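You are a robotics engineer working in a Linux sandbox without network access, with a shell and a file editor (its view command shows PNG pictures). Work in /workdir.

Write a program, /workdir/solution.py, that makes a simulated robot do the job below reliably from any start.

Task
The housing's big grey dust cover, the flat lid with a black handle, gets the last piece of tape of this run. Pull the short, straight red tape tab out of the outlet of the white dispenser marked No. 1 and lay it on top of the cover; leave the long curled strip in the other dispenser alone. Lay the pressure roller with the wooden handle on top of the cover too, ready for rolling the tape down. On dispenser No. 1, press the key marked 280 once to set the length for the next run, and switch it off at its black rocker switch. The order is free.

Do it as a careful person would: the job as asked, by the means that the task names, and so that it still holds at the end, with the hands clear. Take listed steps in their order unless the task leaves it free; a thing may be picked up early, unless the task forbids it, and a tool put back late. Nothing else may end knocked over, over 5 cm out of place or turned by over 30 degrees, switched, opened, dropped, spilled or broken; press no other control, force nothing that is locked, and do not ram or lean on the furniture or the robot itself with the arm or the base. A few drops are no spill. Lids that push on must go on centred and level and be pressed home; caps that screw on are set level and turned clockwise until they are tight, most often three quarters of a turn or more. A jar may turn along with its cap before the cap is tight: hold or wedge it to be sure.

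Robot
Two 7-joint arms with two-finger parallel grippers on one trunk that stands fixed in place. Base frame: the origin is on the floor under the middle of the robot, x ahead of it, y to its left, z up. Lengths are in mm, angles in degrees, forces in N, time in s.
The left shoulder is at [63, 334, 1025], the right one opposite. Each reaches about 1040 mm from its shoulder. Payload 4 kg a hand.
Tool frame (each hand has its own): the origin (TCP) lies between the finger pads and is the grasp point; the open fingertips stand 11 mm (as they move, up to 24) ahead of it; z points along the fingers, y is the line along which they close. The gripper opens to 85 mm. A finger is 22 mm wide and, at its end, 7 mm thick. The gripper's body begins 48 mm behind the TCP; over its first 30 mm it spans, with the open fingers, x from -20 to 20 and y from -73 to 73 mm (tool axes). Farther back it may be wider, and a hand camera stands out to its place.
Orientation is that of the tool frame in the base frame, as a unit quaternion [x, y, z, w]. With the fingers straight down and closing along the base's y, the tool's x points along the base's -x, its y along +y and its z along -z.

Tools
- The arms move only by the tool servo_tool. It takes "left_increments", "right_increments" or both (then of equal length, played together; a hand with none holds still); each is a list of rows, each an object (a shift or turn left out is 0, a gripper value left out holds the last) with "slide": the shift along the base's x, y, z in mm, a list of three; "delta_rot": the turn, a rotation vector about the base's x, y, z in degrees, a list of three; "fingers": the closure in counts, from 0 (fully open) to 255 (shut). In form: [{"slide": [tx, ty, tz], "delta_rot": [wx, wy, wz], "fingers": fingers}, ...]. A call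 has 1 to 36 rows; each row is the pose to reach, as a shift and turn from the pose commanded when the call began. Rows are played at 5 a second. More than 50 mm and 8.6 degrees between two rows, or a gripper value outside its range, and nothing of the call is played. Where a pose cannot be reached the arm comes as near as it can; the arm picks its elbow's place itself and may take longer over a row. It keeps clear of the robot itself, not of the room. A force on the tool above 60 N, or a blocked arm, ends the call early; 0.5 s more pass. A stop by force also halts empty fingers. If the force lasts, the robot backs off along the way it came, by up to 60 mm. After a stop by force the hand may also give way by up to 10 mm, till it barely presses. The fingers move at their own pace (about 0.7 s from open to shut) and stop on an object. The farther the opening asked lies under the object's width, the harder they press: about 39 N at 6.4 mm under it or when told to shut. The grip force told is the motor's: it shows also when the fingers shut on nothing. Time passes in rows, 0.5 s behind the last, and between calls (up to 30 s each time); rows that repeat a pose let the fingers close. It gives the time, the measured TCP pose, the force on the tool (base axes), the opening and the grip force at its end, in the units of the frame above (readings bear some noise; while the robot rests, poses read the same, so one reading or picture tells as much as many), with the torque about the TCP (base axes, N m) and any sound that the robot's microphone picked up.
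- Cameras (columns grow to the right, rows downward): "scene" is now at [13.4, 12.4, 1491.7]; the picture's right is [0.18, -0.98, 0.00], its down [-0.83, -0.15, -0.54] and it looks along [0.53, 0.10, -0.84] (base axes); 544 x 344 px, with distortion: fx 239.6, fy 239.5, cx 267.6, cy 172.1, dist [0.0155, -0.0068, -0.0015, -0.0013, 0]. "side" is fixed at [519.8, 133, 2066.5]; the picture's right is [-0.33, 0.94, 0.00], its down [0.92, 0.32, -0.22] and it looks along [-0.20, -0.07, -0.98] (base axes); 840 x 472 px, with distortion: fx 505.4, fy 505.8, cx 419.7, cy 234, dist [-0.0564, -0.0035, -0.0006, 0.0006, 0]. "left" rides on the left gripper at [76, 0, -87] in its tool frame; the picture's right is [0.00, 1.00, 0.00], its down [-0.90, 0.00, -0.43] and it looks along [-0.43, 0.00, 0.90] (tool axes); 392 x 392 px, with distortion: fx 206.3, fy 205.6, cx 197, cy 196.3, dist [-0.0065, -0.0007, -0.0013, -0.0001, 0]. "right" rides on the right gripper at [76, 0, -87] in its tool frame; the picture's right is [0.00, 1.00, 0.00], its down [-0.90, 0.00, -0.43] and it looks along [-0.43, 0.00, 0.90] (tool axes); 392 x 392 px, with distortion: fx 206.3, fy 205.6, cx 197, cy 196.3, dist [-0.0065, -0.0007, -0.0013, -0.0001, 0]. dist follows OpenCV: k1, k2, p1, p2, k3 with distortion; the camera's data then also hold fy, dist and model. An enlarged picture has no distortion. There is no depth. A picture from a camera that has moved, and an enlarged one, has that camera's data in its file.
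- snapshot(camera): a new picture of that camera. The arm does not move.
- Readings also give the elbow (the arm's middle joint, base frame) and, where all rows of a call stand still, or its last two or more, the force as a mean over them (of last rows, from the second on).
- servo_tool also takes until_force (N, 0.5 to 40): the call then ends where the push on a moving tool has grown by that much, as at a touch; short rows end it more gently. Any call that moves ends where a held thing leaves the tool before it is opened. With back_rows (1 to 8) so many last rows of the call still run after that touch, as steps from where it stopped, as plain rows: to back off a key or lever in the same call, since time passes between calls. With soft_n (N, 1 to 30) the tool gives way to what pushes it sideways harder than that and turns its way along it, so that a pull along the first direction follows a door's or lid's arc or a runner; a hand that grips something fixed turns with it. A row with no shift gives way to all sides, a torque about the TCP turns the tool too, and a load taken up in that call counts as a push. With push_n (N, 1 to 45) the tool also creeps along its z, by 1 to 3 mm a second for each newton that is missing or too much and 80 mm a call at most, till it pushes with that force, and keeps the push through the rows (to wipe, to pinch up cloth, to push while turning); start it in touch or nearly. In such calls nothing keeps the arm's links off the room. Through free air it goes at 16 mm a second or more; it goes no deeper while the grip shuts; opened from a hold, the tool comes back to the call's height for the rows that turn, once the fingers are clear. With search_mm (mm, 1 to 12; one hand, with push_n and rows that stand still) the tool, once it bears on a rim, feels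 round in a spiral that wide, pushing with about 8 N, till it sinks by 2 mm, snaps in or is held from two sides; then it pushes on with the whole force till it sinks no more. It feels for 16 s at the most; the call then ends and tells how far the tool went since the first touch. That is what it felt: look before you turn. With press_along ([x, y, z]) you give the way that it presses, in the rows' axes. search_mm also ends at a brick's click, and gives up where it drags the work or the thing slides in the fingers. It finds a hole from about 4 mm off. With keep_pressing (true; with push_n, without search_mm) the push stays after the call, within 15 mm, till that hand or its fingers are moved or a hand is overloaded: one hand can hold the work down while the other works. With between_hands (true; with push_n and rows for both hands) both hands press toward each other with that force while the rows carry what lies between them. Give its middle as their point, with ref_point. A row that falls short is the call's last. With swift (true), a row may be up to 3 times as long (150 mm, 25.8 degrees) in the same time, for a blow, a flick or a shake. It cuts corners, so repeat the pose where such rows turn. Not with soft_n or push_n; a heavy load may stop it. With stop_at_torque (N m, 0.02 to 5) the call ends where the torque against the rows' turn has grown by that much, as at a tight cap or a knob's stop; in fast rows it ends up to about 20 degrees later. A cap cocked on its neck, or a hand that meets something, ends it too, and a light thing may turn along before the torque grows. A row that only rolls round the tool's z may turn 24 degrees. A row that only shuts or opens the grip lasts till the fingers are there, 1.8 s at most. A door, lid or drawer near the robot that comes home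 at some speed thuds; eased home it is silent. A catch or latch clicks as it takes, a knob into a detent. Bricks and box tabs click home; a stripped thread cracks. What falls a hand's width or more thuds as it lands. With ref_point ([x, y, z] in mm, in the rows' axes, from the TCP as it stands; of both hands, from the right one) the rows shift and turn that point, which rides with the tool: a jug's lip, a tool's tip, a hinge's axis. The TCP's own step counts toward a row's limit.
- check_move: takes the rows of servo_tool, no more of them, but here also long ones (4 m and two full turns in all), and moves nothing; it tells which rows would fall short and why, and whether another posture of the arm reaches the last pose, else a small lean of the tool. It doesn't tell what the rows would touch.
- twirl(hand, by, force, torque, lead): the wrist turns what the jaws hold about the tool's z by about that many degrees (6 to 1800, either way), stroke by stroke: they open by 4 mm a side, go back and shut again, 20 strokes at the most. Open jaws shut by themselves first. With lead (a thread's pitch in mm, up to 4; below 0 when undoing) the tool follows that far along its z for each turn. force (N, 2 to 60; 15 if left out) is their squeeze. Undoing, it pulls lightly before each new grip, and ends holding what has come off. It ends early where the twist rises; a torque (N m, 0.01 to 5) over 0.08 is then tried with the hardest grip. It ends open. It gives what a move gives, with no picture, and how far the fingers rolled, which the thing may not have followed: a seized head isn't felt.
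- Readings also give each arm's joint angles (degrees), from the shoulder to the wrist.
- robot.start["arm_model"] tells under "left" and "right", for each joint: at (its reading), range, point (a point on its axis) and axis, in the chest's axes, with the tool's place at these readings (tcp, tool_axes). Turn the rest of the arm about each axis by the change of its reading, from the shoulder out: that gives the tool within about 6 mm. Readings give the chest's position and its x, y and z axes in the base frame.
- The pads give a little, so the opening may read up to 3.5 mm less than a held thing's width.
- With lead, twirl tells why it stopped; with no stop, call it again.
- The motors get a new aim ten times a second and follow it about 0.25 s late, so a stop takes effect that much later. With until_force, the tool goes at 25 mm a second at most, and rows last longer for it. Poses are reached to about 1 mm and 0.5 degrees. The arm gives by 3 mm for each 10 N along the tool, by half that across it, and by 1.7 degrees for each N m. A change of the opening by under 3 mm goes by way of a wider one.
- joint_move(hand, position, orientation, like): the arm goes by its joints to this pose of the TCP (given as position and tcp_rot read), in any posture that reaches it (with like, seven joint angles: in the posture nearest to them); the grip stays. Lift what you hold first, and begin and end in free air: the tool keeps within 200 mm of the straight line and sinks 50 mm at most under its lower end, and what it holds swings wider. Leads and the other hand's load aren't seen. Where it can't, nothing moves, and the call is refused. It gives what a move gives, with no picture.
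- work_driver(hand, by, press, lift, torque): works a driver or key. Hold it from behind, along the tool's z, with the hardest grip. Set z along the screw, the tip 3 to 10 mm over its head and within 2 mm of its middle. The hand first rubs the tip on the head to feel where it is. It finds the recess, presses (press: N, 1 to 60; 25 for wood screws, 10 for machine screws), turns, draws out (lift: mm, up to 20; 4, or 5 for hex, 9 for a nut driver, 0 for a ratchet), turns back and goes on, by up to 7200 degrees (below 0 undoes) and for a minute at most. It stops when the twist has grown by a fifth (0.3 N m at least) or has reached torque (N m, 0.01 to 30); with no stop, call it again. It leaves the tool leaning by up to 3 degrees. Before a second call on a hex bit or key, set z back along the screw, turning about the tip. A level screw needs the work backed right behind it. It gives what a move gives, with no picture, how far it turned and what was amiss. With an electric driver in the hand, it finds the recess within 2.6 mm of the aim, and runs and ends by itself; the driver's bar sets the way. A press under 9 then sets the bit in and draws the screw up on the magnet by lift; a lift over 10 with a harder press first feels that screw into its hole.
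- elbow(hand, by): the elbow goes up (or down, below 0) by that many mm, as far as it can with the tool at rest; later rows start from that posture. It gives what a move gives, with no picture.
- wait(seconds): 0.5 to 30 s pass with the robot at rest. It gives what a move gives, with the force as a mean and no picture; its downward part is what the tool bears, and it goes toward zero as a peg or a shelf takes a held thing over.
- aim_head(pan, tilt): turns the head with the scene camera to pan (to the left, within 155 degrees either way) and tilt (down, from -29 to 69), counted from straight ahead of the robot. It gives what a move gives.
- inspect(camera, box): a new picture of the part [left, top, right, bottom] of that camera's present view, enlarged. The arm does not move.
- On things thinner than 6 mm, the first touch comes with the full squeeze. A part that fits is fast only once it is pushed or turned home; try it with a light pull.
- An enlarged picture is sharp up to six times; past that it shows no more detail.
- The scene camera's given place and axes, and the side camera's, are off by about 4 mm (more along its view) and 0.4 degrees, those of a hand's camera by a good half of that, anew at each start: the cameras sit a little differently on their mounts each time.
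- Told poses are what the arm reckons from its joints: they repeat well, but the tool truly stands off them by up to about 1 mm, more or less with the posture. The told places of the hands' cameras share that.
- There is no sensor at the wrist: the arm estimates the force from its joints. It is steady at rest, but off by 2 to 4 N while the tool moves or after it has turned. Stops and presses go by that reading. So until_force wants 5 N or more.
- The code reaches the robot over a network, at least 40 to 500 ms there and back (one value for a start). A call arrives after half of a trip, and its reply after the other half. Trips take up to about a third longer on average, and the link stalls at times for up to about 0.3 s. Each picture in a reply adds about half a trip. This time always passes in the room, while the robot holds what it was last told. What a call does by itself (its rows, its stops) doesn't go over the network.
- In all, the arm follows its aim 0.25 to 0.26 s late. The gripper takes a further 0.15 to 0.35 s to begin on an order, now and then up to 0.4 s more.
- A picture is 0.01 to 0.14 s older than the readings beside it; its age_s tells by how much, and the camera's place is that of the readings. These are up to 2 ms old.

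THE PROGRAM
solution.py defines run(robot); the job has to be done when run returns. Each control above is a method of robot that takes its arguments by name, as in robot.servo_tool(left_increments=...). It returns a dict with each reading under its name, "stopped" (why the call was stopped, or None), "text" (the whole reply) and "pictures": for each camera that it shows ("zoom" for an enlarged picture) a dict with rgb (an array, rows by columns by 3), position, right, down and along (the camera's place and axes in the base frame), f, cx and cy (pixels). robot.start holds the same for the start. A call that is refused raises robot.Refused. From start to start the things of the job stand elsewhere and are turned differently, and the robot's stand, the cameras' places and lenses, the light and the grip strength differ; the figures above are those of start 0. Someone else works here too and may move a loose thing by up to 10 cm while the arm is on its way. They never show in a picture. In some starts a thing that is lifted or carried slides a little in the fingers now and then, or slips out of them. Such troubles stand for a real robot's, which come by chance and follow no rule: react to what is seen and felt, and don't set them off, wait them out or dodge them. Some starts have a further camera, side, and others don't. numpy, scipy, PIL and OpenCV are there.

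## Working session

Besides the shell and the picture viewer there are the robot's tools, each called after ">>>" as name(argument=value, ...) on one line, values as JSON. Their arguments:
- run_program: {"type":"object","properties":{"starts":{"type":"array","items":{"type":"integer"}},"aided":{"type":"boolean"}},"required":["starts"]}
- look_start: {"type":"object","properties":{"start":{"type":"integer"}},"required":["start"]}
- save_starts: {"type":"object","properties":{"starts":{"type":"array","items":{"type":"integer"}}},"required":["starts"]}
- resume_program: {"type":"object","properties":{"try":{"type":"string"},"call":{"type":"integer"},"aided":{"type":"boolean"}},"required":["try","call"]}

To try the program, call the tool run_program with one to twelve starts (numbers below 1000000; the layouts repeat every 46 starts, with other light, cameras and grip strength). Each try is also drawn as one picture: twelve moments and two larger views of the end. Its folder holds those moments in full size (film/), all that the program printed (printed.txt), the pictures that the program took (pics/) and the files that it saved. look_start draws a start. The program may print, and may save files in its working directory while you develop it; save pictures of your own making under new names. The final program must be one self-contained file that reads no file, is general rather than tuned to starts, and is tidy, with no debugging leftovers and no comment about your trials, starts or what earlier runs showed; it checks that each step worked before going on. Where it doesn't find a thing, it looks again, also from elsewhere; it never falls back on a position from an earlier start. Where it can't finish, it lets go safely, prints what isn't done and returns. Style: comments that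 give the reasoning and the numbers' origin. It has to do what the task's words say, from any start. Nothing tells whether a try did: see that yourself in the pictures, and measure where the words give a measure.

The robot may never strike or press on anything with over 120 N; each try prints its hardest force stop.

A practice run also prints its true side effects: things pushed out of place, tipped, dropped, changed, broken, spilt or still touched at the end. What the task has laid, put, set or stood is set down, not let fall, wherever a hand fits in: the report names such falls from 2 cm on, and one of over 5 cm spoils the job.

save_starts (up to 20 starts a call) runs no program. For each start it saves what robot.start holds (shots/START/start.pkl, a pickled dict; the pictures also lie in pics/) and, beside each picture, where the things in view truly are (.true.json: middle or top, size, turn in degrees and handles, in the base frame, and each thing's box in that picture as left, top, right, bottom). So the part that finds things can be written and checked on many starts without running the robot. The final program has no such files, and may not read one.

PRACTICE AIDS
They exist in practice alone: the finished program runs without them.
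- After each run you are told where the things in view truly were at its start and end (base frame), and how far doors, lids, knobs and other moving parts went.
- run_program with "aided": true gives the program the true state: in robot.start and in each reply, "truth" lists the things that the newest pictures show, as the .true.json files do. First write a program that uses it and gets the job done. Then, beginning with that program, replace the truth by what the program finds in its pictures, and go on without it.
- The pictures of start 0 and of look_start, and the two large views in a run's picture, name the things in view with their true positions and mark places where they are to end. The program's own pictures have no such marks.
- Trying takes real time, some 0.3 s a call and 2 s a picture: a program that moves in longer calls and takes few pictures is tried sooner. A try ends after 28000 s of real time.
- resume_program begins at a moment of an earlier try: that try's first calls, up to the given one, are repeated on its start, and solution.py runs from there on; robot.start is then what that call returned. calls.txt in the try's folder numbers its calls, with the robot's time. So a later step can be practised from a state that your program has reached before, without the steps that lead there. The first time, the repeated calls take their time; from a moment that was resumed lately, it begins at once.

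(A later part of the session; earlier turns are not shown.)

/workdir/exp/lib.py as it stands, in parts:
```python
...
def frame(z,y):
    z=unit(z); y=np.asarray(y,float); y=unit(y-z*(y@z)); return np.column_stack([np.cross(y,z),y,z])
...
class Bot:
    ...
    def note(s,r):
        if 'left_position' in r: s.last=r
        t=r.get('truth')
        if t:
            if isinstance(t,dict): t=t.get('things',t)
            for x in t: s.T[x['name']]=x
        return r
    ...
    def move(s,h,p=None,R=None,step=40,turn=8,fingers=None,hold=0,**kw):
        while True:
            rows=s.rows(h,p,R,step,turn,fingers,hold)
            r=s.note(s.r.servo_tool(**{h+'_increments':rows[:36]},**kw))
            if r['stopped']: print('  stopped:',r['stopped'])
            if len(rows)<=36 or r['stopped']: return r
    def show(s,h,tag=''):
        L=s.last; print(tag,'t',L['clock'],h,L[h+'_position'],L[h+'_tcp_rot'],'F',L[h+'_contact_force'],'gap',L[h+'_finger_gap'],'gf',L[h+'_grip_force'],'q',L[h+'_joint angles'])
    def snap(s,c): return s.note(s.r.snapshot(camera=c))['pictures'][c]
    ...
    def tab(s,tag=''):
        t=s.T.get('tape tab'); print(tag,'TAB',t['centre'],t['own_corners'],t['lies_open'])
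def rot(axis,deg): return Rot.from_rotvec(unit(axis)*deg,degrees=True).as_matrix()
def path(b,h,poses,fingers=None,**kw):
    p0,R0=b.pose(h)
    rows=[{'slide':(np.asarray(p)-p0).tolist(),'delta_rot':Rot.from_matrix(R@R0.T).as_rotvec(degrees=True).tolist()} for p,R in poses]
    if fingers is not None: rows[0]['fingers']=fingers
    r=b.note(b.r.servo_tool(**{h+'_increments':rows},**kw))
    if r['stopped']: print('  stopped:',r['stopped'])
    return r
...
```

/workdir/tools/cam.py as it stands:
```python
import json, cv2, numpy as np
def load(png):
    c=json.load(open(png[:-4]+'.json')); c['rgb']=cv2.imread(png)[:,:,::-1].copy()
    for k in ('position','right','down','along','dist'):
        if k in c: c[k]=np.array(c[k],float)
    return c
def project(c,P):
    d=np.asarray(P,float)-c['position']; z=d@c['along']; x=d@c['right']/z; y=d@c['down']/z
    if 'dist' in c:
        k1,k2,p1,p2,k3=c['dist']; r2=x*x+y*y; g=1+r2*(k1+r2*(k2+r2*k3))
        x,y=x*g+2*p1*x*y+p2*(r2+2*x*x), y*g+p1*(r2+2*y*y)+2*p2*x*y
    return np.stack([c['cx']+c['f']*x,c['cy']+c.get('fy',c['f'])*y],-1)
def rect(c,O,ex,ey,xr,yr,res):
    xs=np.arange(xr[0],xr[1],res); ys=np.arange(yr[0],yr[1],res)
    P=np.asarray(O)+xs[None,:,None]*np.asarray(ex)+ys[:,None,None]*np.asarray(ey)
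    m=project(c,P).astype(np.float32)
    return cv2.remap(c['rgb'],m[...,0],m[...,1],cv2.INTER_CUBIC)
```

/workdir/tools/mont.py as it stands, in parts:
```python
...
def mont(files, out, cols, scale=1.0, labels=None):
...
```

View /workdir/tmp/a.png

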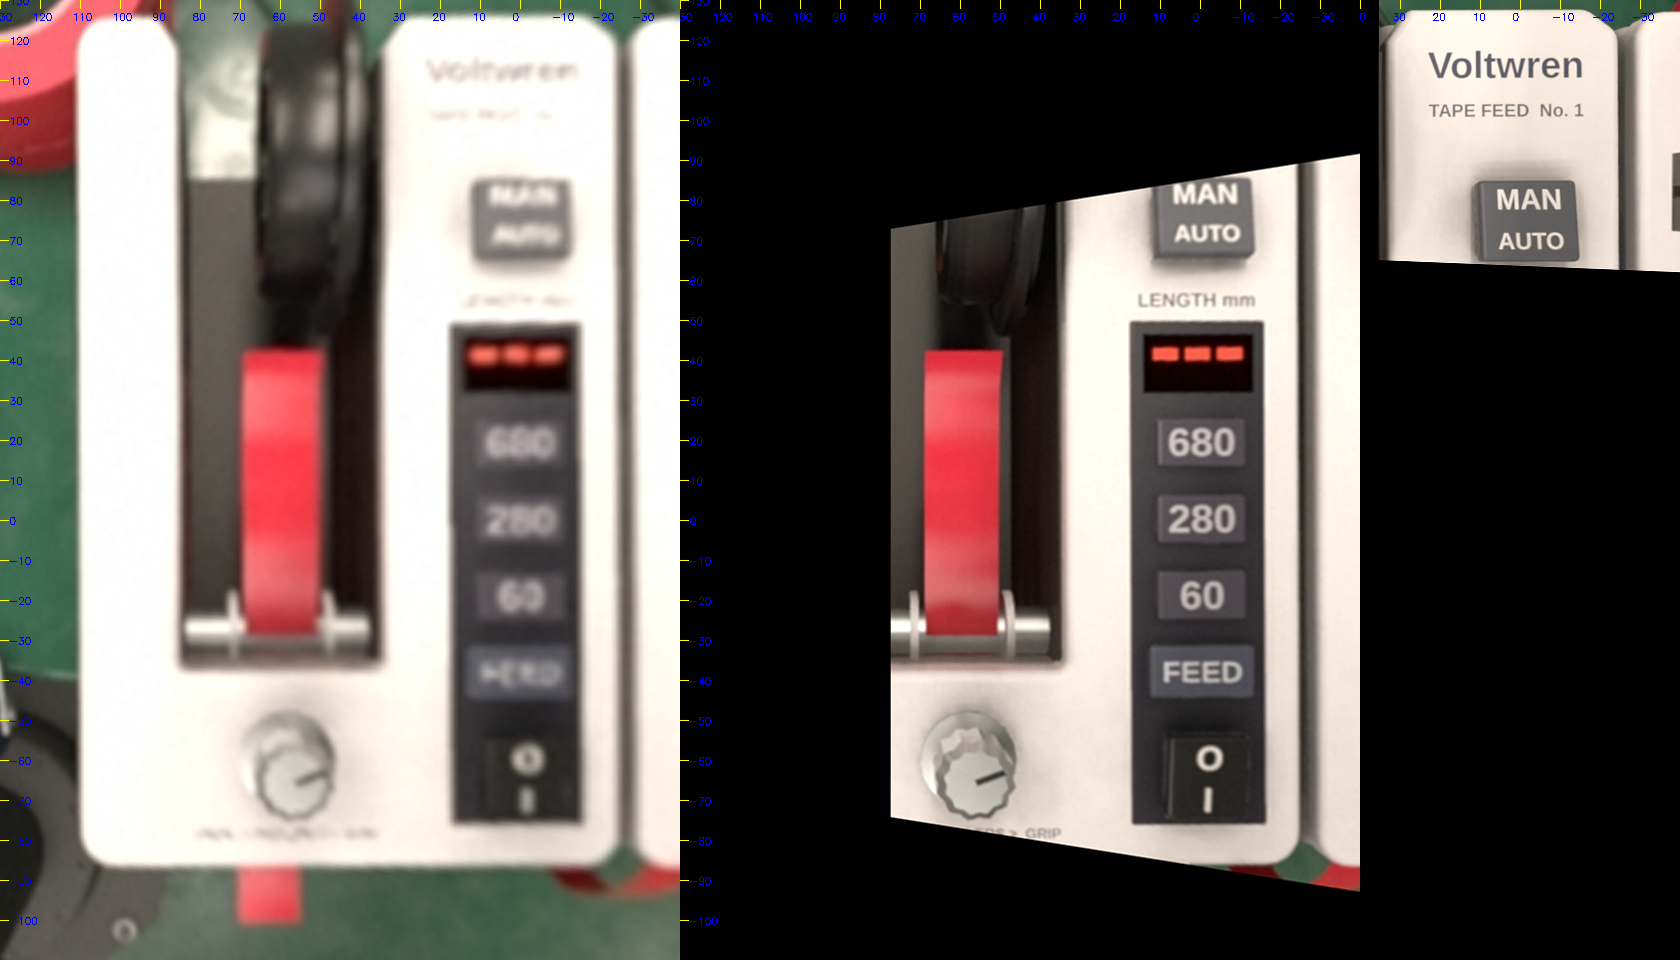

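```bash
cd /workdir; python3 - <<'E'
import sys; sys.path.insert(0,'/workdir/tools')
from cam import *; from mont import mont
ims=[];labs=[]
for s in (1,3,8,10,13,16):
    c=load(f'/workdir/shots/{s}/pics/000_scene.png')
    im=rect(c,[0,0,783],[0,-1,0],[-1,0,0],(-1000,600),(-1000,-150),4)
    f=im.astype(np.float32)+4; g=np.log(f[...,1])-0.5*(np.log(f[...,0])+np.log(f[...,2])); h=np.log(f[...,0])-np.log(f[...,2])
    ims+= [im[:,:,::-1], cv2.cvtColor(np.clip(128+g*400,0,255).astype(np.uint8),cv2.COLOR_GRAY2BGR),cv2.cvtColor(np.clip(128+h*200,0,255).astype(np.uint8),cv2.COLOR_GRAY2BGR)]; labs+=[str(s),'green','r-b']
mont(ims,'/workdir/tmp/a.png',3,1,labs)
import json
for s in range(20):
    c=load(f'/workdir/shots/{s}/pics/000_scene.png'); T={t['name']:t for t in json.load(open(f'/workdir/shots/{s}/pics/000_scene.true.json'))['things']}
    cv=np.array(T['dust cover']['centre']); cv[2]=783; r=T['pressure roller']; d=np.array([np.cos(np.radians(r['yaw'])),np.sin(np.radians(r['yaw'])),0])
    def col(P,h=10): return np.median(rect(c,P,[1,0,0],[0,1,0],(-h,h),(-h,h),2).reshape(-1,3),0).astype(int).tolist()
    print(s,'cov',col(cv+[0,-200,0]),col(cv+[0,200,0]),'tab',col(cv+[0,-400,0]+[250,0,0]),'wood',col(np.array(r['centre'])-35*d,5),'wheel',col(np.array(r['centre'])+80*d+[0,0,5],6),'red',col(T['tape tab']['centre']+np.array([-10,0,0]),4))
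E
```

```text
0 cov [200, 207, 217] [200, 206, 215] tab [235, 246, 243] wood [246, 205, 148] wheel [61, 67, 89] red [251, 59, 84]
1 cov [204, 202, 199] [201, 200, 197] tab [255, 255, 247] wood [229, 185, 126] wheel [61, 66, 83] red [218, 72, 82]
2 cov [209, 203, 206] [214, 210, 215] tab [244, 242, 236] wood [219, 184, 137] wheel [76, 79, 98] red [227, 62, 79]
3 cov [199, 209, 228] [203, 215, 234] tab [252, 255, 255] wood [222, 187, 140] wheel [61, 69, 92] red [206, 80, 99]
4 cov [217, 216, 214] [220, 221, 221] tab [252, 246, 240] wood [253, 217, 152] wheel [66, 67, 84] red [248, 64, 81]
5 cov [195, 208, 219] [201, 215, 227] tab [214, 237, 234] wood [232, 201, 145] wheel [86, 98, 124] red [226, 64, 84]
6 cov [190, 209, 226] [188, 208, 225] tab [242, 253, 254] wood [230, 202, 150] wheel [63, 74, 100] red [224, 59, 83]
7 cov [191, 199, 205] [188, 197, 205] tab [236, 247, 244] wood [232, 197, 140] wheel [75, 83, 106] red [233, 57, 77]
8 cov [198, 199, 202] [204, 207, 210] tab [246, 251, 248] wood [229, 187, 127] wheel [75, 80, 100] red [220, 52, 67]
9 cov [211, 210, 218] [211, 211, 217] tab [193, 210, 198] wood [245, 204, 146] wheel [56, 59, 77] red [246, 59, 80]
10 cov [203, 208, 217] [214, 220, 231] tab [241, 243, 242] wood [241, 206, 151] wheel [80, 88, 112] red [244, 63, 86]
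11 cov [180, 182, 182] [184, 185, 187] tab [207, 213, 203] wood [215, 174, 119] wheel [79, 85, 104] red [224, 51, 71]
12 cov [201, 204, 210] [208, 213, 221] tab [132, 162, 146] wood [246, 207, 148] wheel [54, 58, 74] red [252, 69, 91]
13 cov [194, 197, 202] [198, 202, 206] tab [207, 221, 207] wood [221, 178, 125] wheel [82, 89, 112] red [232, 56, 75]
14 cov [178, 192, 207] [174, 187, 203] tab [137, 172, 167] wood [217, 187, 140] wheel [79, 90, 118] red [221, 55, 79]
15 cov [189, 192, 188] [197, 200, 198] tab [121, 150, 127] wood [223, 183, 124] wheel [66, 70, 86] red [226, 56, 69]
16 cov [201, 206, 207] [193, 199, 196] tab [243, 252, 244] wood [218, 176, 118] wheel [82, 92, 112] red [199, 57, 67]
17 cov [220, 218, 215] [214, 211, 207] tab [200, 215, 191] wood [255, 206, 138] wheel [89, 94, 114] red [250, 62, 80]
18 cov [223, 226, 231] [221, 226, 230] tab [120, 165, 142] wood [255, 231, 165] wheel [76, 82, 101] red [246, 73, 95]
19 cov [195, 198, 199] [193, 197, 197] tab [147, 172, 152] wood [229, 186, 126] wheel [81, 87, 107] red [222, 56, 72]
```

View /workdir/tmp/a.png

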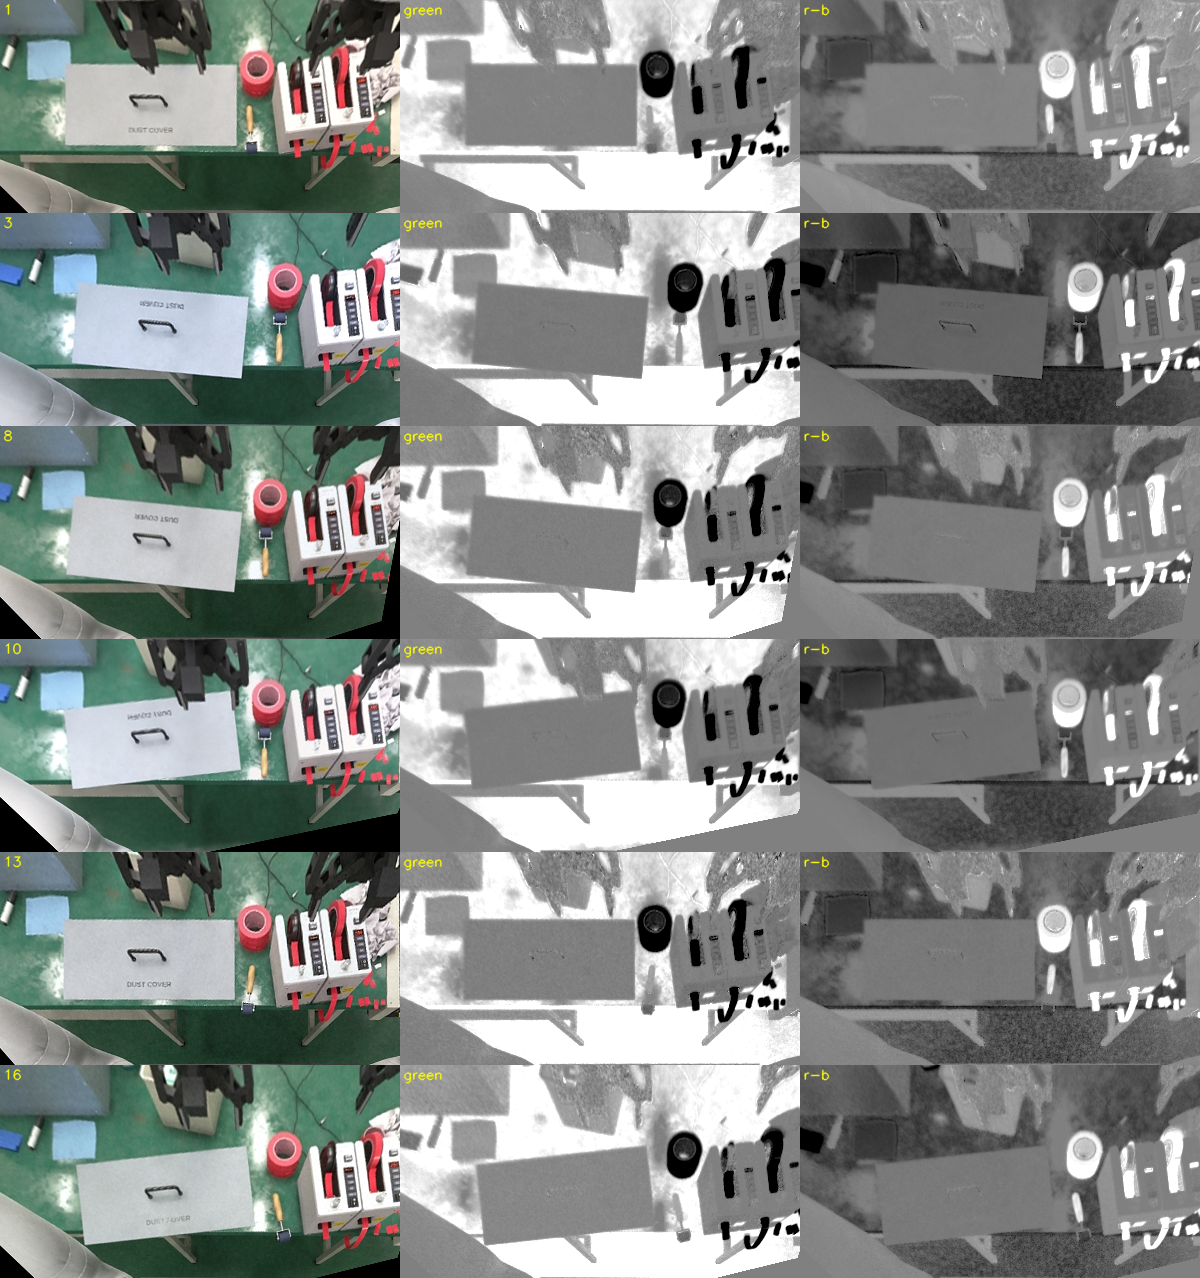

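```bash
cd /workdir; mkdir -p src; cat > src/a_head.py <<'E'
"""Set and switch off tape dispenser No. 1, and lay its tape tab and the roller on the dust cover.

The right hand works the dispenser's controls and lends its camera; the left hand carries the
roller and the tab.  Everything is found by flattening a picture onto the level plane in which the
thing lies, where it has its true size and shape.  Lengths are in mm, angles in degrees.
"""
import cv2
import numpy as np
from scipy.spatial.transform import Rotation

UP = np.array([0.0, 0.0, 1.0])

# ---- The robot, from its data sheet and its arm model.
TIP = 24.0            # the shut fingertips lie this far ahead of the TCP
WRIST = 310.0         # the wrist's centre lies this far behind the TCP
FULL_GAP = 85.0
SHUT = 0.0

# ---- The things, as measured on them.  The bench's height only seeds the first search: the
# height that the hands work with is felt on the dispenser's deck.
USUAL_BENCH = 780.0
DECK = 154.0          # the dispenser's top above the bench

# On the dispenser, u runs from the outlet to the back and v to the left, both from the middle of
# the dark key panel; heights count from the deck.
PANEL = (126.0, 33.0)
BODY_U, BODY_V = (-88.0, 141.0), (-27.0, 111.0)
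LENGTH_KEYS_U = (-6.0, 13.0, 32.0)
KEY_TOP = 3.5
ROCKER_U, ROCKER_TOP = -51.0, 10.0   # the pivot; the half marked O lies behind it
DISPLAY_U = 52.0
NUMBER_UV = (115.5, -15.5)           # the digit of "TAPE FEED No. 1"
OUTLET_V, SHELF_H = 58.0, -74.0      # the black shelf in the outlet, on which the tab sticks
SHELF_U, CUTTER_U = -88.0, -64.0     # the shelf's front edge, and the tab's inner end
TAB = (60.0, 20.0)

COVER = (680.0, 320.0)               # on the cover, u is the short way and v the long way
COVER_THICK = 3.0
GRIP_HALF = 70.0                     # half the length of the cover's handle

# On the roller, u runs from the middle of the wooden handle to the wheel.
HANDLE = (100.0, 24.0)
WHEEL_U = 116.0
ROLLER_U = (-50.0, 134.0)


class Trouble(Exception):
    """A step can't go on as planned."""


E
cat > src/b_geom.py <<'E'
# ------------------------------------------------------------------------------------ geometry

def unit(vector):
    return np.asarray(vector, float) / np.linalg.norm(vector)


def cos(angle):
    return np.cos(np.radians(angle))


def sin(angle):
    return np.sin(np.radians(angle))


def wrap(angle, period=360.0):
    return (angle + period / 2) % period - period / 2


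def turn(axis, angle):
    return Rotation.from_rotvec(unit(axis) * angle, degrees=True).as_matrix()


def turn_between(start, end):
    return Rotation.from_matrix(end @ start.T).as_rotvec(degrees=True)


def fingers_down(yaw):
    """Tool axes with the fingers straight down.  At yaw 0 they close along the base's y, and the
    hand's camera is on the robot's side."""
    return turn(UP, yaw) @ np.diag([-1.0, 1.0, -1.0])


class Place:
    """A level frame: u points along its yaw, v to the left of that."""

    def __init__(self, origin, yaw):
        self.origin = np.array(origin, float)
        self.yaw = wrap(yaw)
        self.u = np.array([cos(yaw), sin(yaw), 0.0])
        self.v = np.cross(UP, self.u)

    def at(self, u=0.0, v=0.0, h=0.0):
        return self.origin + np.multiply.outer(u, self.u) + np.multiply.outer(v, self.v) + h * UP

    def shifted(self, u=0.0, v=0.0, h=0.0, yaw=0.0):
        return Place(self.at(u, v, h), self.yaw + yaw)

    def at_height(self, z):
        return self.shifted(h=z - self.origin[2])

    def local(self, points):
        return (np.asarray(points) - self.origin) @ np.column_stack([self.u, self.v, UP])

    def near(self, other, distance, angle):
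        return (np.linalg.norm((self.origin - other.origin)[:2]) < distance
                and abs(wrap(self.yaw - other.yaw)) < angle)


E
cat > src/c_vision.py <<'E'
# -------------------------------------------------------------------------------------- seeing

def project(picture, points):
    """Pixels of base-frame points; those behind the camera land far outside the picture."""
    ray = np.asarray(points, float) - picture["position"]
    depth = np.maximum(ray @ picture["along"], 1e-3)
    x, y = ray @ picture["right"] / depth, ray @ picture["down"] / depth
    if picture.get("dist") is not None:
        k1, k2, p1, p2, k3 = picture["dist"]
        r2 = np.minimum(x * x + y * y, 3.0)  # the polynomial folds back far outside the lens's view
        gain = 1 + r2 * (k1 + r2 * (k2 + r2 * k3))
        x, y = (x * gain + 2 * p1 * x * y + p2 * (r2 + 2 * x * x),
                y * gain + p1 * (r2 + 2 * y * y) + 2 * p2 * x * y)
    pixels = np.stack([picture["cx"] + picture["f"] * x,
                       picture["cy"] + picture.get("fy", picture["f"]) * y], axis=-1)
    return np.clip(pixels, -1e4, 1e4)


def grid(us, vs, step):
    return np.meshgrid(np.arange(us[0], us[1] + step / 2, step),
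                       np.arange(vs[0], vs[1] + step / 2, step), indexing="ij")


def flatten(picture, image, place, u, v):
    """The image (one value a pixel of the picture) at the points u, v of the place; 0 off it."""
    pixels = project(picture, place.at(u, v)).astype(np.float32)
    return cv2.remap(image.astype(np.float32), pixels[..., 0], pixels[..., 1], cv2.INTER_LINEAR)


def tints(picture):
    """Red against green and green against blue as log ratios, which shade leaves alone, and the
    brightest channel.  A camera's colour cast shifts the ratios by up to about 0.1."""
    rgb = cv2.GaussianBlur(picture["rgb"].astype(np.float32), (0, 0), 0.6) + 4
    red, green, blue = np.log(rgb).transpose(2, 0, 1)
    return red - green, green - blue, rgb.max(axis=2)


def whiteness(picture):
    return picture["rgb"].min(axis=2)


def red_mask(picture):
    """The tape reads about 1.2 in red against green, and 0.3 where a lamp gleams in it; in the
    wood, green stands well above blue, in the tape it doesn't."""
    red_green, green_blue, bright = tints(picture)
    return (red_green > 0.22) & (green_blue < 0.1) & (bright > 60)


def blobs(picture, mask, place, reach, step):
    """The mask's patches within reach of the place, each as (place, length, width)."""
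    u, v = grid((-reach, reach), (-reach, reach), step)
    plan = (flatten(picture, mask, place, u, v) > 0.5).astype(np.uint8)
    plan = cv2.morphologyEx(plan, cv2.MORPH_OPEN, np.ones((3, 3), np.uint8))
    count, labels, stats, _ = cv2.connectedComponentsWithStats(plan)
    found = []
    for label in range(1, count):
        if stats[label, cv2.CC_STAT_AREA] * step ** 2 < 80:
            continue
        points = np.column_stack([u[labels == label], v[labels == label]])
        axes = np.linalg.eigh(np.cov(points.T))[1][:, ::-1]
        low, high = np.percentile(points @ axes, [0.5, 99.5], axis=0)
        middle = axes @ (low + high) / 2
        yaw = np.degrees(np.arctan2(axes[1, 0], axes[0, 0]))
        found.append((place.shifted(*middle, yaw=yaw), *(high - low + step)))
    return found


def correlate(plan, pattern, floor):
    """Normalised correlation; the floor on the plan's spread keeps blank areas from scoring."""
    pattern = (pattern - pattern.mean()).astype(np.float32)
    even = np.full(pattern.shape, 1 / pattern.size, np.float32)
    mean = cv2.matchTemplate(plan, even, cv2.TM_CCORR)
    spread = np.maximum(cv2.matchTemplate(plan * plan, even, cv2.TM_CCORR) - mean * mean, 0)
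    scale = pattern.size * pattern.std() * np.sqrt(spread + floor ** 2)
    return cv2.matchTemplate(plan, pattern, cv2.TM_CCORR) / scale


def match(picture, image, pattern, centre, reach, step, yaws, floor):
    """Slide a pattern (a function with its extent) over the plane, at each yaw.  Gives the two
    best (score, place) of every yaw, best first."""
    draw, us, vs = pattern
    drawn = draw(*grid(us, vs, step))
    u, v = grid((us[0] - reach, us[1] + reach), (vs[0] - reach, vs[1] + reach), step)
    found = []
    for yaw in yaws:
        place = Place(centre, yaw)
        scores = correlate(flatten(picture, image, place, u, v), drawn, floor)
        for _ in range(2):
            _, best, _, (column, row) = cv2.minMaxLoc(scores)
            found.append((best, place.shifted(row * step - reach, column * step - reach)))
            cv2.circle(scores, (column, row), int(60 / step), -1.0, -1)
    return sorted(found, key=lambda item: -item[0])


def draw_deck(u, v):
    """The deck's front part: white, but for the key panel and the 50 mm slot of the tape."""
    panel = (abs(u) < PANEL[0] / 2) & (abs(v) < PANEL[1] / 2)
    slot = (u > -24) & (abs(v - OUTLET_V) < 25)
    return 1.0 - (panel | slot)


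def draw_cover(u, v):
    return 1.0 * ((abs(u) < COVER[1] / 2) & (abs(v) < COVER[0] / 2))


DECK_PATTERN = (draw_deck, (-72.0, 72.0), (-24.0, 108.0))
COVER_PATTERN = (draw_cover, (-192.0, 192.0), (-372.0, 372.0))  # with a rim of bench round it


def find_dispensers(picture, deck_z):
    """Rough places of the dispensers within the arms' reach, the clearest first."""
    image, found = whiteness(picture), []
    for score, rough in match(picture, image, DECK_PATTERN, (450, 0, deck_z), 800, 4.0,
                              range(0, 360, 8), 20):
        if score > 0.45 and not any(rough.near(other, 90, 361) for _, other in found):
            found.append(match(picture, image, DECK_PATTERN, rough.origin, 12, 2.0,
                               rough.yaw + np.arange(-8, 9, 2), 20)[0])
    return [place for score, place in sorted(found, key=lambda item: -item[0]) if score > 0.65]


def edge_line(picture, image, place, distance, half_length):
    """The dark-to-white edge that lies about the distance along the place's u, as (offset, slope)
    of u over v.  Raises where too little of it shows."""
    u, v = grid((distance - 4.5, distance + 4.5), (-half_length, half_length), 0.25)
    profiles = cv2.GaussianBlur(flatten(picture, image, place, u, v), (0, 0), 1.5)
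    rise = np.gradient(profiles, axis=0)
    peak = u[np.argmax(rise, axis=0), 0]
    weight = np.maximum(rise, 0) ** 2 * (abs(u - peak) < 1.5) + 1e-9
    edge, along = (u * weight).sum(axis=0) / weight.sum(axis=0), v[0]
    good = profiles[-1] - profiles.min(axis=0) > 50
    for slack in (2.0, 1.0, 0.5):
        if good.mean() < 0.4:
            raise Trouble("the key panel isn't where it was expected")
        slope, offset = np.polyfit(along[good], edge[good], 1)
        good &= abs(edge - offset - slope * along) < slack
    return offset, slope


def fit_panel(picture, place, height_known):
    """Fit the panel's four edges, from a guess that is good to 4 mm.  Unless the deck's height is
    known, it follows from the panel's apparent length."""
    image, (length, width) = whiteness(picture), PANEL
    for _ in range(3):
        (back, _), (left, slope_l), (front, _), (right, slope_r) = (
            edge_line(picture, image, place.shifted(yaw=90 * k), across / 2, along / 2 - 3)
            for k, (across, along) in enumerate([(length, width), (width, length)] * 2))
        place = place.shifted((back - front) / 2, (left - right) / 2,
                              yaw=-np.degrees(slope_l + slope_r) / 2)
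        if not height_known:
            eye = picture["position"]
            place = Place(eye + (place.origin - eye) * length / (back + front), place.yaw)
    return place


# The machine's lettering on a coarse raster; "-" is the display's sign for "no length set".
GLYPHS = {
    "0": ".####. ##..## ##..## ##..## ##..## ##..## ##..## ##..## .####.",
    "1": "..##.. ####.. ..##.. ..##.. ..##.. ..##.. ..##.. ..##.. ######",
    "2": ".####. ##..## ....## ....## ...##. ..##.. .##... ##.... ######",
    "6": ".####. ##..## ##.... #####. ##..## ##..## ##..## ##..## .####.",
    "8": ".####. ##..## ##..## ##..## .####. ##..## ##..## ##..## .####.",
    "-": "...... ...... ...... ###### ###### ...... ...... ...... ......",
}


def read(picture, ink, place, height, choices):
    """How well each choice matches the lettering of that height at the place.  The ink image is
    high on the letters.  In this font a figure is 0.8 of its height from the next."""
    step, cell = height / 27, 3
    scores = {}
    for text in choices:
        rows = [".".join(GLYPHS[sign].split()[row] for sign in text) for row in range(9)]
        drawn = np.kron([[float(dot == "#") for dot in row] for row in rows], np.ones((cell, cell)))
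        margin = (max(map(len, choices)) - len(text)) * 7 * cell // 2
        drawn = cv2.GaussianBlur(np.pad(drawn, ((4, 4), (margin + 3, margin + 3))), (0, 0), 1.5)
        half_u, half_v = np.array(drawn.shape) * step / 2 + 2.0
        plan = flatten(picture, ink, place, *grid((-half_u, half_u), (-half_v, half_v), step))
        scores[text] = float(correlate(plan[::-1, ::-1].copy(), drawn, 4).max())
    return scores


def find_cover(picture, top_z, hidden):
    """The cover is the one plain grey rectangle of its size on the green bench, with a black
    handle in its middle.  Pixels that an arm hides count neither way."""
    red_green, green_blue, bright = tints(picture)
    green = (green_blue - red_green) / 2  # about 0 on the cover, 0.3 on the bench
    grey = (abs(green) < 0.07) & (abs(red_green + green_blue) < 0.3) & (bright > 100)
    image = np.where(hidden, 0.0, np.where(grey, 1.0, -1.0))
    _, place = match(picture, image, COVER_PATTERN, (500, 100, top_z), 720, 12.0,
                     range(-90, 90, 4), 0.5)[0]
    score, place = match(picture, image, COVER_PATTERN, place.origin, 24, 3.0,
                         place.yaw + np.arange(-4, 4.1, 0.5), 0.5)[0]
    u, v = grid((-40, 40), (-GRIP_HALF, GRIP_HALF), 3.0)
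    middle = place.shifted(h=25)  # half the handle's height
    shade = flatten(picture, np.where(hidden, 0, bright), middle, u, v)
    seen = shade[flatten(picture, ~hidden, middle, u, v) > 0.99]
    handle_missing = seen.size > 0.8 * shade.size and np.mean(seen < 0.6 * np.median(seen)) < 0.03
    if score < 0.5 or handle_missing:
        return None
    return Place(place.origin, wrap(place.yaw, 180))


def find_roller(picture, around, reach, step):
    """The roller's place near a given one (at the height of the handle's axis): a wooden patch of
    the handle's size with the dark blue wheel in line with it."""
    red_green, green_blue, bright = tints(picture)
    # The wood reads about 0.18 and 0.33; the yellow labels read over 1 in green against blue.
    wood = ((red_green > 0.04) & (red_green < 0.45) & (green_blue > 0.16) & (green_blue < 0.75)
            & (bright > 70))
    blue = (green_blue < -0.08) & (red_green < 0.08) & (bright < 170)
    u, v = grid((WHEEL_U - 14, WHEEL_U + 14), (-14, 14), 2.0)
    found = []
    for place, length, width in blobs(picture, wood, around, reach, step):
        if abs(length - HANDLE[0]) < 22 and abs(width - HANDLE[1]) < 11:
            for end in (place, place.shifted(yaw=180)):
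                found.append((flatten(picture, blue, end, u, v).mean(), end))
    share, place = max(found, key=lambda item: item[0], default=(0, None))
    return place if share > 0.25 else None


E
cat > tools/t_scene.py <<'E'
import sys,json,pickle,time,glob
exec(''.join(open(f'/workdir/src/{n}.py').read() for n in ('a_head','b_geom','c_vision')))
for s in range(20):
    d=pickle.load(open(f'/workdir/shots/{s}/start.pkl','rb')); p=d['pictures']['scene']
    T={}
    for f in glob.glob(f'/workdir/shots/{s}/pics/*.true.json'):
        for t in json.load(open(f))['things']: T[t['name']]=t
    t0=time.time(); D=find_dispensers(p,934); t1=time.time()
    C=find_cover(p,783,np.zeros(p['rgb'].shape[:2],bool)); t2=time.time()
    R=find_roller(p,Place((500,100,792),0),750,2.5); t3=time.time()
    k=Place(T['first dispenser short length key']['centre'],7.6).shifted(-13)
    r=T['pressure roller']; rp=Place(r['centre'],r['yaw']).shifted(-36)
    c=T['dust cover']; cp=Place(c['centre'],wrap(c['yaw']+90,180))
    e=lambda a,b: None if a is None else (b.local(a.origin)[:2].round().astype(int).tolist(),round(wrap(a.yaw-b.yaw)))
    print(s,[e(x,k) for x in D],'cov',e(C,cp),'rol',e(R,rp),'%.1f %.1f %.1f'%(t1-t0,t2-t1,t3-t2))
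E
python3 tools/t_scene.py
```

```text
0 [([4, 2], 0), ([3, -140], 0)] cov ([7, 6], -1) rol ([8, 3], 0) 1.0 0.2 0.0
1 [([6, -9], 0), ([3, -153], 0)] cov ([9, -3], 0) rol ([-10, 6], -1) 0.9 0.2 0.0
2 [([1, 6], 0), ([0, -136], 0)] cov ([4, 13], 0) rol ([5, 8], 0) 1.0 0.2 0.0
3 [([2, -12], 0), ([1, -155], 2)] cov ([9, -4], 0) rol ([10, -8], -1) 0.9 0.2 0.0
4 [([3, 1], 0), ([2, -141], 0)] cov ([6, 3], 0) rol ([9, 1], 0) 1.0 0.2 0.0
5 [([-3, 7], 0), ([-4, -133], 0)] cov ([-8, 4], 1) rol ([3, 4], 0) 1.0 0.2 0.0
6 [([4, -2], 0), ([5, -146], 2)] cov ([1, -2], 0) rol ([8, -4], -1) 1.0 0.2 0.0
7 [([-2, 0], 0), ([-3, -140], 0)] cov ([-1, -3], 0) rol ([4, -1], 0) 1.0 0.2 0.0
8 [([-1, -3], 0), ([-2, -145], 0)] cov ([2, -5], 0) rol ([5, -4], 0) 1.0 0.2 0.0
9 [([9, 1], 2), ([8, -141], 2)] cov ([2, 2], 0) rol ([12, 2], 0) 1.0 0.2 0.0
10 [([-2, 2], 0), ([-1, -138], 0)] cov ([0, 1], 0) rol ([4, 0], 1) 1.1 0.2 0.0
11 [([-4, 0], 2), ([-5, -140], 2)] cov ([-7, -4], 0) rol ([-1, -1], -1) 1.1 0.2 0.0
12 [([5, -2], 0), ([4, -144], 0)] cov ([9, 0], 0) rol ([14, 0], 0) 1.0 0.2 0.0
13 [([2, 1], 0), ([1, -141], 2)] cov ([1, 4], 0) rol ([-2, -2], 0) 1.0 0.2 0.0
14 [([2, -2], 0), ([3, -144], 0)] cov ([3, 1], 0) rol ([-4, 1], 0) 1.0 0.2 0.0
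15 [([1, 5], 0), ([0, -135], 0)] cov ([1, 6], 0) rol ([6, 5], 0) 1.0 0.2 0.0
16 [([-6, -7], 0), ([-7, -151], 0)] cov ([-2, -2], 0) rol ([5, 4], -2) 1.0 0.2 0.0
17 [([1, -3], 0), ([2, -143], 0)] cov ([2, -3], 0) rol ([-5, 2], 0) 1.0 0.2 0.0
18 [([2, -5], 0), ([1, -147], 0)] cov ([6, 3], 0) rol ([9, -1], 1) 1.1 0.2 0.0
19 [([-6, -4], 0), ([-7, -146], 0)] cov ([-7, -5], 0) rol ([0, -4], -1) 1.1 0.2 0.0
```

```bash
cd /workdir; ls src exp tools runs; wc -l src/*; cat > exp/e7.py <<'E'
def run(robot):
    b=Bot(robot)
    r=robot.check_move(left_increments=[{'slide':[0,0,10]}]); print(list(r.keys()), r['text'], r['stopped'])
    r=robot.check_move(left_increments=[{'slide':[0,0,10]},{'slide':[900,0,10]}]); print(r['text'], r['stopped'])
    r=robot.snapshot(camera='scene'); print(list(r.keys()))
    r=robot.aim_head(pan=0,tilt=58); print(list(r['pictures'].keys()))
    r=b.note(robot.joint_move(hand='left',position=[330,330,1220],orientation=[0,1,0,0],like=[0,0,0,75,0,105,170])); b.show('left'); print(r['stopped'])
    r=b.note(robot.joint_move(hand='right',position=[330,-420,1200],orientation=Rot.from_matrix(rot(UP,-30)@np.diag([-1,1,-1.])).as_quat().tolist(),like=[-15,0,0,75,0,105,165])); b.show('right')
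    b.snap('scene')
    v=unit([-0.13,0.99,0]); u=np.cross(v,[0,0,1])
    c=np.array(b.T['tape tab']['own_corners']); tip=(c[0]+c[1])/2
    a=55; z=np.cos(np.radians(a))*u-np.sin(np.radians(a))*v
    R=frame(z,[0,0,-1]); Et=np.array([-9.7,0,22.7]); E0=tip+u*13-2*v; E0[2]=858.5; p=E0-R@Et
    Rs=rot(v,40)@R
    r=b.note(robot.joint_move(hand='left',position=(p+v*60+UP*190).tolist(),orientation=Rot.from_matrix(Rs).as_quat().tolist(),like=[80,35,0,115,-45,-45,80])); b.show('left'); print(b.last['left_elbow'])
    b.move('left',p+v*45+UP*80,rot(v,15)@R); b.show('left')
    b.move('left',p+v*45,R); b.show('left'); print(p+v*45)
    b.snap('scene'); b.snap('side')
    b.move('left',p,R); b.show('left'); print(p)
E
cat exp/lib.py exp/e7.py > solution.py
```

```text
exp:
e1.py
e2.py
e3.py
e4.py
e5.py
e6.py
lib.py

runs:
002_start0
003_start0
004_start0
005_start0
006_start0
007_start6
008_start6
009_start16

src:
a_head.py
b_geom.py
c_vision.py

tools:
cam.py
mont.py
t_scene.py
   50 src/a_head.py
   58 src/b_geom.py
  220 src/c_vision.py
  328 total
```

>>> run_program(starts=[2], aided=true)

```text
start 2: the program ran to its end; ended at 25 s after 13 calls; force stops 0; side effects: none; picture: runs/010_start2/film.png
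truly, at the start (base frame, mm): tape tab middle [311.0, -209.0, 859.0], its own corners [[280.0, -203.0, 856.0], [283.0, -223.0, 856.0], [342.0, -215.0, 860.0], [339.0, -195.0, 860.0]], 100% lying open; dust cover middle [518.0, 412.0, 806.0], turned 92.0 degrees; pressure roller middle [432.0, -55.0, 793.0], turned 0.0 degrees; first dispenser short length key middle [425.0, -252.0, 936.0], slid to -0.0 (shut 0.0, open 2.0); first dispenser power switch middle [362.0, -261.0, 939.0], turned to 7.0 degrees (shut -7.0, open 7.0); first dispenser roller knob middle [358.0, -203.0, 946.0], turned to 70.0 degrees (shut -70.0, open 70.0); first dispenser tab length key middle [406.0, -255.0, 936.0], slid to -0.0 (shut 0.0, open 2.0); first dispenser feed key middle [387.0, -257.0, 936.0], slid to -0.0 (shut 0.0, open 2.0); first dispenser long length key middle [444.0, -250.0, 936.0], slid to -0.0 (shut 0.0, open 2.0); first dispenser mode switch middle [498.0, -243.0, 939.0], turned to -7.0 degrees (shut -7.0, open 7.0); second dispenser roller knob middle [376.0, -343.0, 946.0], turned to 70.0 degrees (shut -70.0, open 70.0); first dispenser reel hub middle [515.0, -188.0, 910.0], turned to 0.0 degrees (shut 0.0, open 360.0); second dispenser tab length key middle [424.0, -395.0, 936.0], slid to -0.0 (shut 0.0, open 2.0); second dispenser feed key middle [405.0, -397.0, 936.0], slid to -0.0 (shut 0.0, open 2.0); second dispenser short length key middle [443.0, -392.0, 936.0], slid to -0.0 (shut 0.0, open 2.0); second dispenser power switch middle [380.0, -401.0, 939.0], turned to 7.0 degrees (shut -7.0, open 7.0)
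truly, at the end (base frame, mm): tape tab middle [311.0, -209.0, 859.0], its own corners [[280.0, -203.0, 856.0], [283.0, -223.0, 856.0], [342.0, -215.0, 860.0], [339.0, -195.0, 860.0]], 100% lying open; dust cover middle [518.0, 412.0, 806.0], turned 92.0 degrees; pressure roller middle [432.0, -55.0, 793.0], turned 0.0 degrees; first dispenser short length key middle [425.0, -252.0, 936.0], slid to -0.0 (shut 0.0, open 2.0); first dispenser power switch middle [362.0, -261.0, 939.0], turned to 7.0 degrees (shut -7.0, open 7.0); first dispenser roller knob middle [358.0, -203.0, 946.0], turned to 70.0 degrees (shut -70.0, open 70.0); first dispenser feed key middle [387.0, -257.0, 936.0], slid to -0.0 (shut 0.0, open 2.0); first dispenser tab length key middle [406.0, -255.0, 936.0], slid to -0.0 (shut 0.0, open 2.0); first tape dispenser middle [433.0, -209.0, 857.0], turned -82.0 degrees; short tape strip middle [325.0, -350.0, 788.0], its own corners [[405.0, -329.0, 746.0], [407.0, -349.0, 746.0], [360.0, -355.0, 860.0], [357.0, -335.0, 860.0]], 56% lying open; first dispenser long length key middle [444.0, -250.0, 936.0], slid to -0.0 (shut 0.0, open 2.0); second dispenser roller knob middle [376.0, -343.0, 946.0], turned to 70.0 degrees (shut -70.0, open 70.0); second tape dispenser middle [451.0, -349.0, 857.0], turned -82.0 degrees; second dispenser power switch middle [380.0, -401.0, 939.0], turned to 7.0 degrees (shut -7.0, open 7.0); first dispenser mode switch middle [498.0, -243.0, 939.0], turned to -7.0 degrees (shut -7.0, open 7.0); second dispenser feed key middle [405.0, -397.0, 936.0], slid to -0.0 (shut 0.0, open 2.0)
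truly, parts that move: first dispenser short length key slides from 0 (shut) to 2 (open) mm: -0 at the start, -0 to -0 on the way, -0 at the end; first dispenser power switch turns from -7 (shut) to 7 (open) degrees: 7 at the start, 7 to 7 on the way, 7 at the end; first dispenser roller knob turns from -70 (shut) to 70 (open) degrees: 70 at the start, 70 to 70 on the way, 70 at the end; first dispenser tab length key slides from 0 (shut) to 2 (open) mm: -0 at the start, -0 to -0 on the way, -0 at the end; first dispenser feed key slides from 0 (shut) to 2 (open) mm: -0 at the start, -0 to -0 on the way, -0 at the end; first dispenser long length key slides from 0 (shut) to 2 (open) mm: -0 at the start, -0 to -0 on the way, -0 at the end; first dispenser mode switch turns from -7 (shut) to 7 (open) degrees: -7 at the start, -7 to -7 on the way, -7 at the end; second dispenser roller knob turns from -70 (shut) to 70 (open) degrees: 70 at the start, 70 to 70 on the way, 70 at the end
['stopped', 'text', 'every row is in reach', 'truth', 'pictures'] every row is in reach None
left hand would fall short: row 2 (row 2: joint 6 at its end (1 is at the shoulder); short by 661.0 mm and 2.0 degrees; no clear posture reaches the last pose from here) None
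['stopped', 'text', 'taken', 'truth', 'pictures']
[]
 t 4.5 left [330.3, 330.1, 1220.2] [0.001, 1.0, -0.001, 0.0] F [-0.3, -0.9, -0.1] gap 85.3 gf 0.1 q [37.1, -6.3, 31.8, 79.4, 3.4, 105.9, 175.5]
None
 t 11.8 right [329.7, -419.7, 1199.9] [0.258, 0.966, -0.001, 0.002] F [-0.5, -0.8, 0.4] gap 85.3 gf 0.0 q [-8.3, -3.6, 9.4, 81.7, 0.7, 101.7, 167.9]
 t 20.4 left [264.4, -143.5, 1048.4] [-0.474, 0.678, -0.562, 0.007] F [0.6, 4.4, 2.4] gap 85.3 gf 0.1 q [62.3, 13.5, -21.9, 137.9, -41.7, -46.8, 80.6]
[110.0, 248.0, 1434.1]
 t 21.9 left [266.2, -158.4, 939.0] [-0.345, 0.677, -0.63, 0.162] F [1.6, 4.5, 4.1] gap 85.3 gf 0.0 q [87.0, 50.2, -2.5, 141.6, -39.8, -91.4, 71.3]
 t 23.3 left [265.9, -158.7, 858.0] [0.256, -0.656, 0.662, -0.258] F [1.4, 5.0, 6.1] gap 85.3 gf 0.1 q [95.2, 75.0, 5.3, 132.8, -48.6, -105.8, 65.9]
[ 266.30685503 -158.48298848  858.5       ]
 t 24.7 left [272.4, -203.8, 858.9] [-0.256, 0.66, -0.658, 0.256] F [2.2, 5.0, 4.6] gap 85.3 gf 0.1 q [94.9, 71.4, 6.8, 126.2, -45.4, -97.6, 73.1]
[ 272.16564983 -203.09996421  858.5       ]
```

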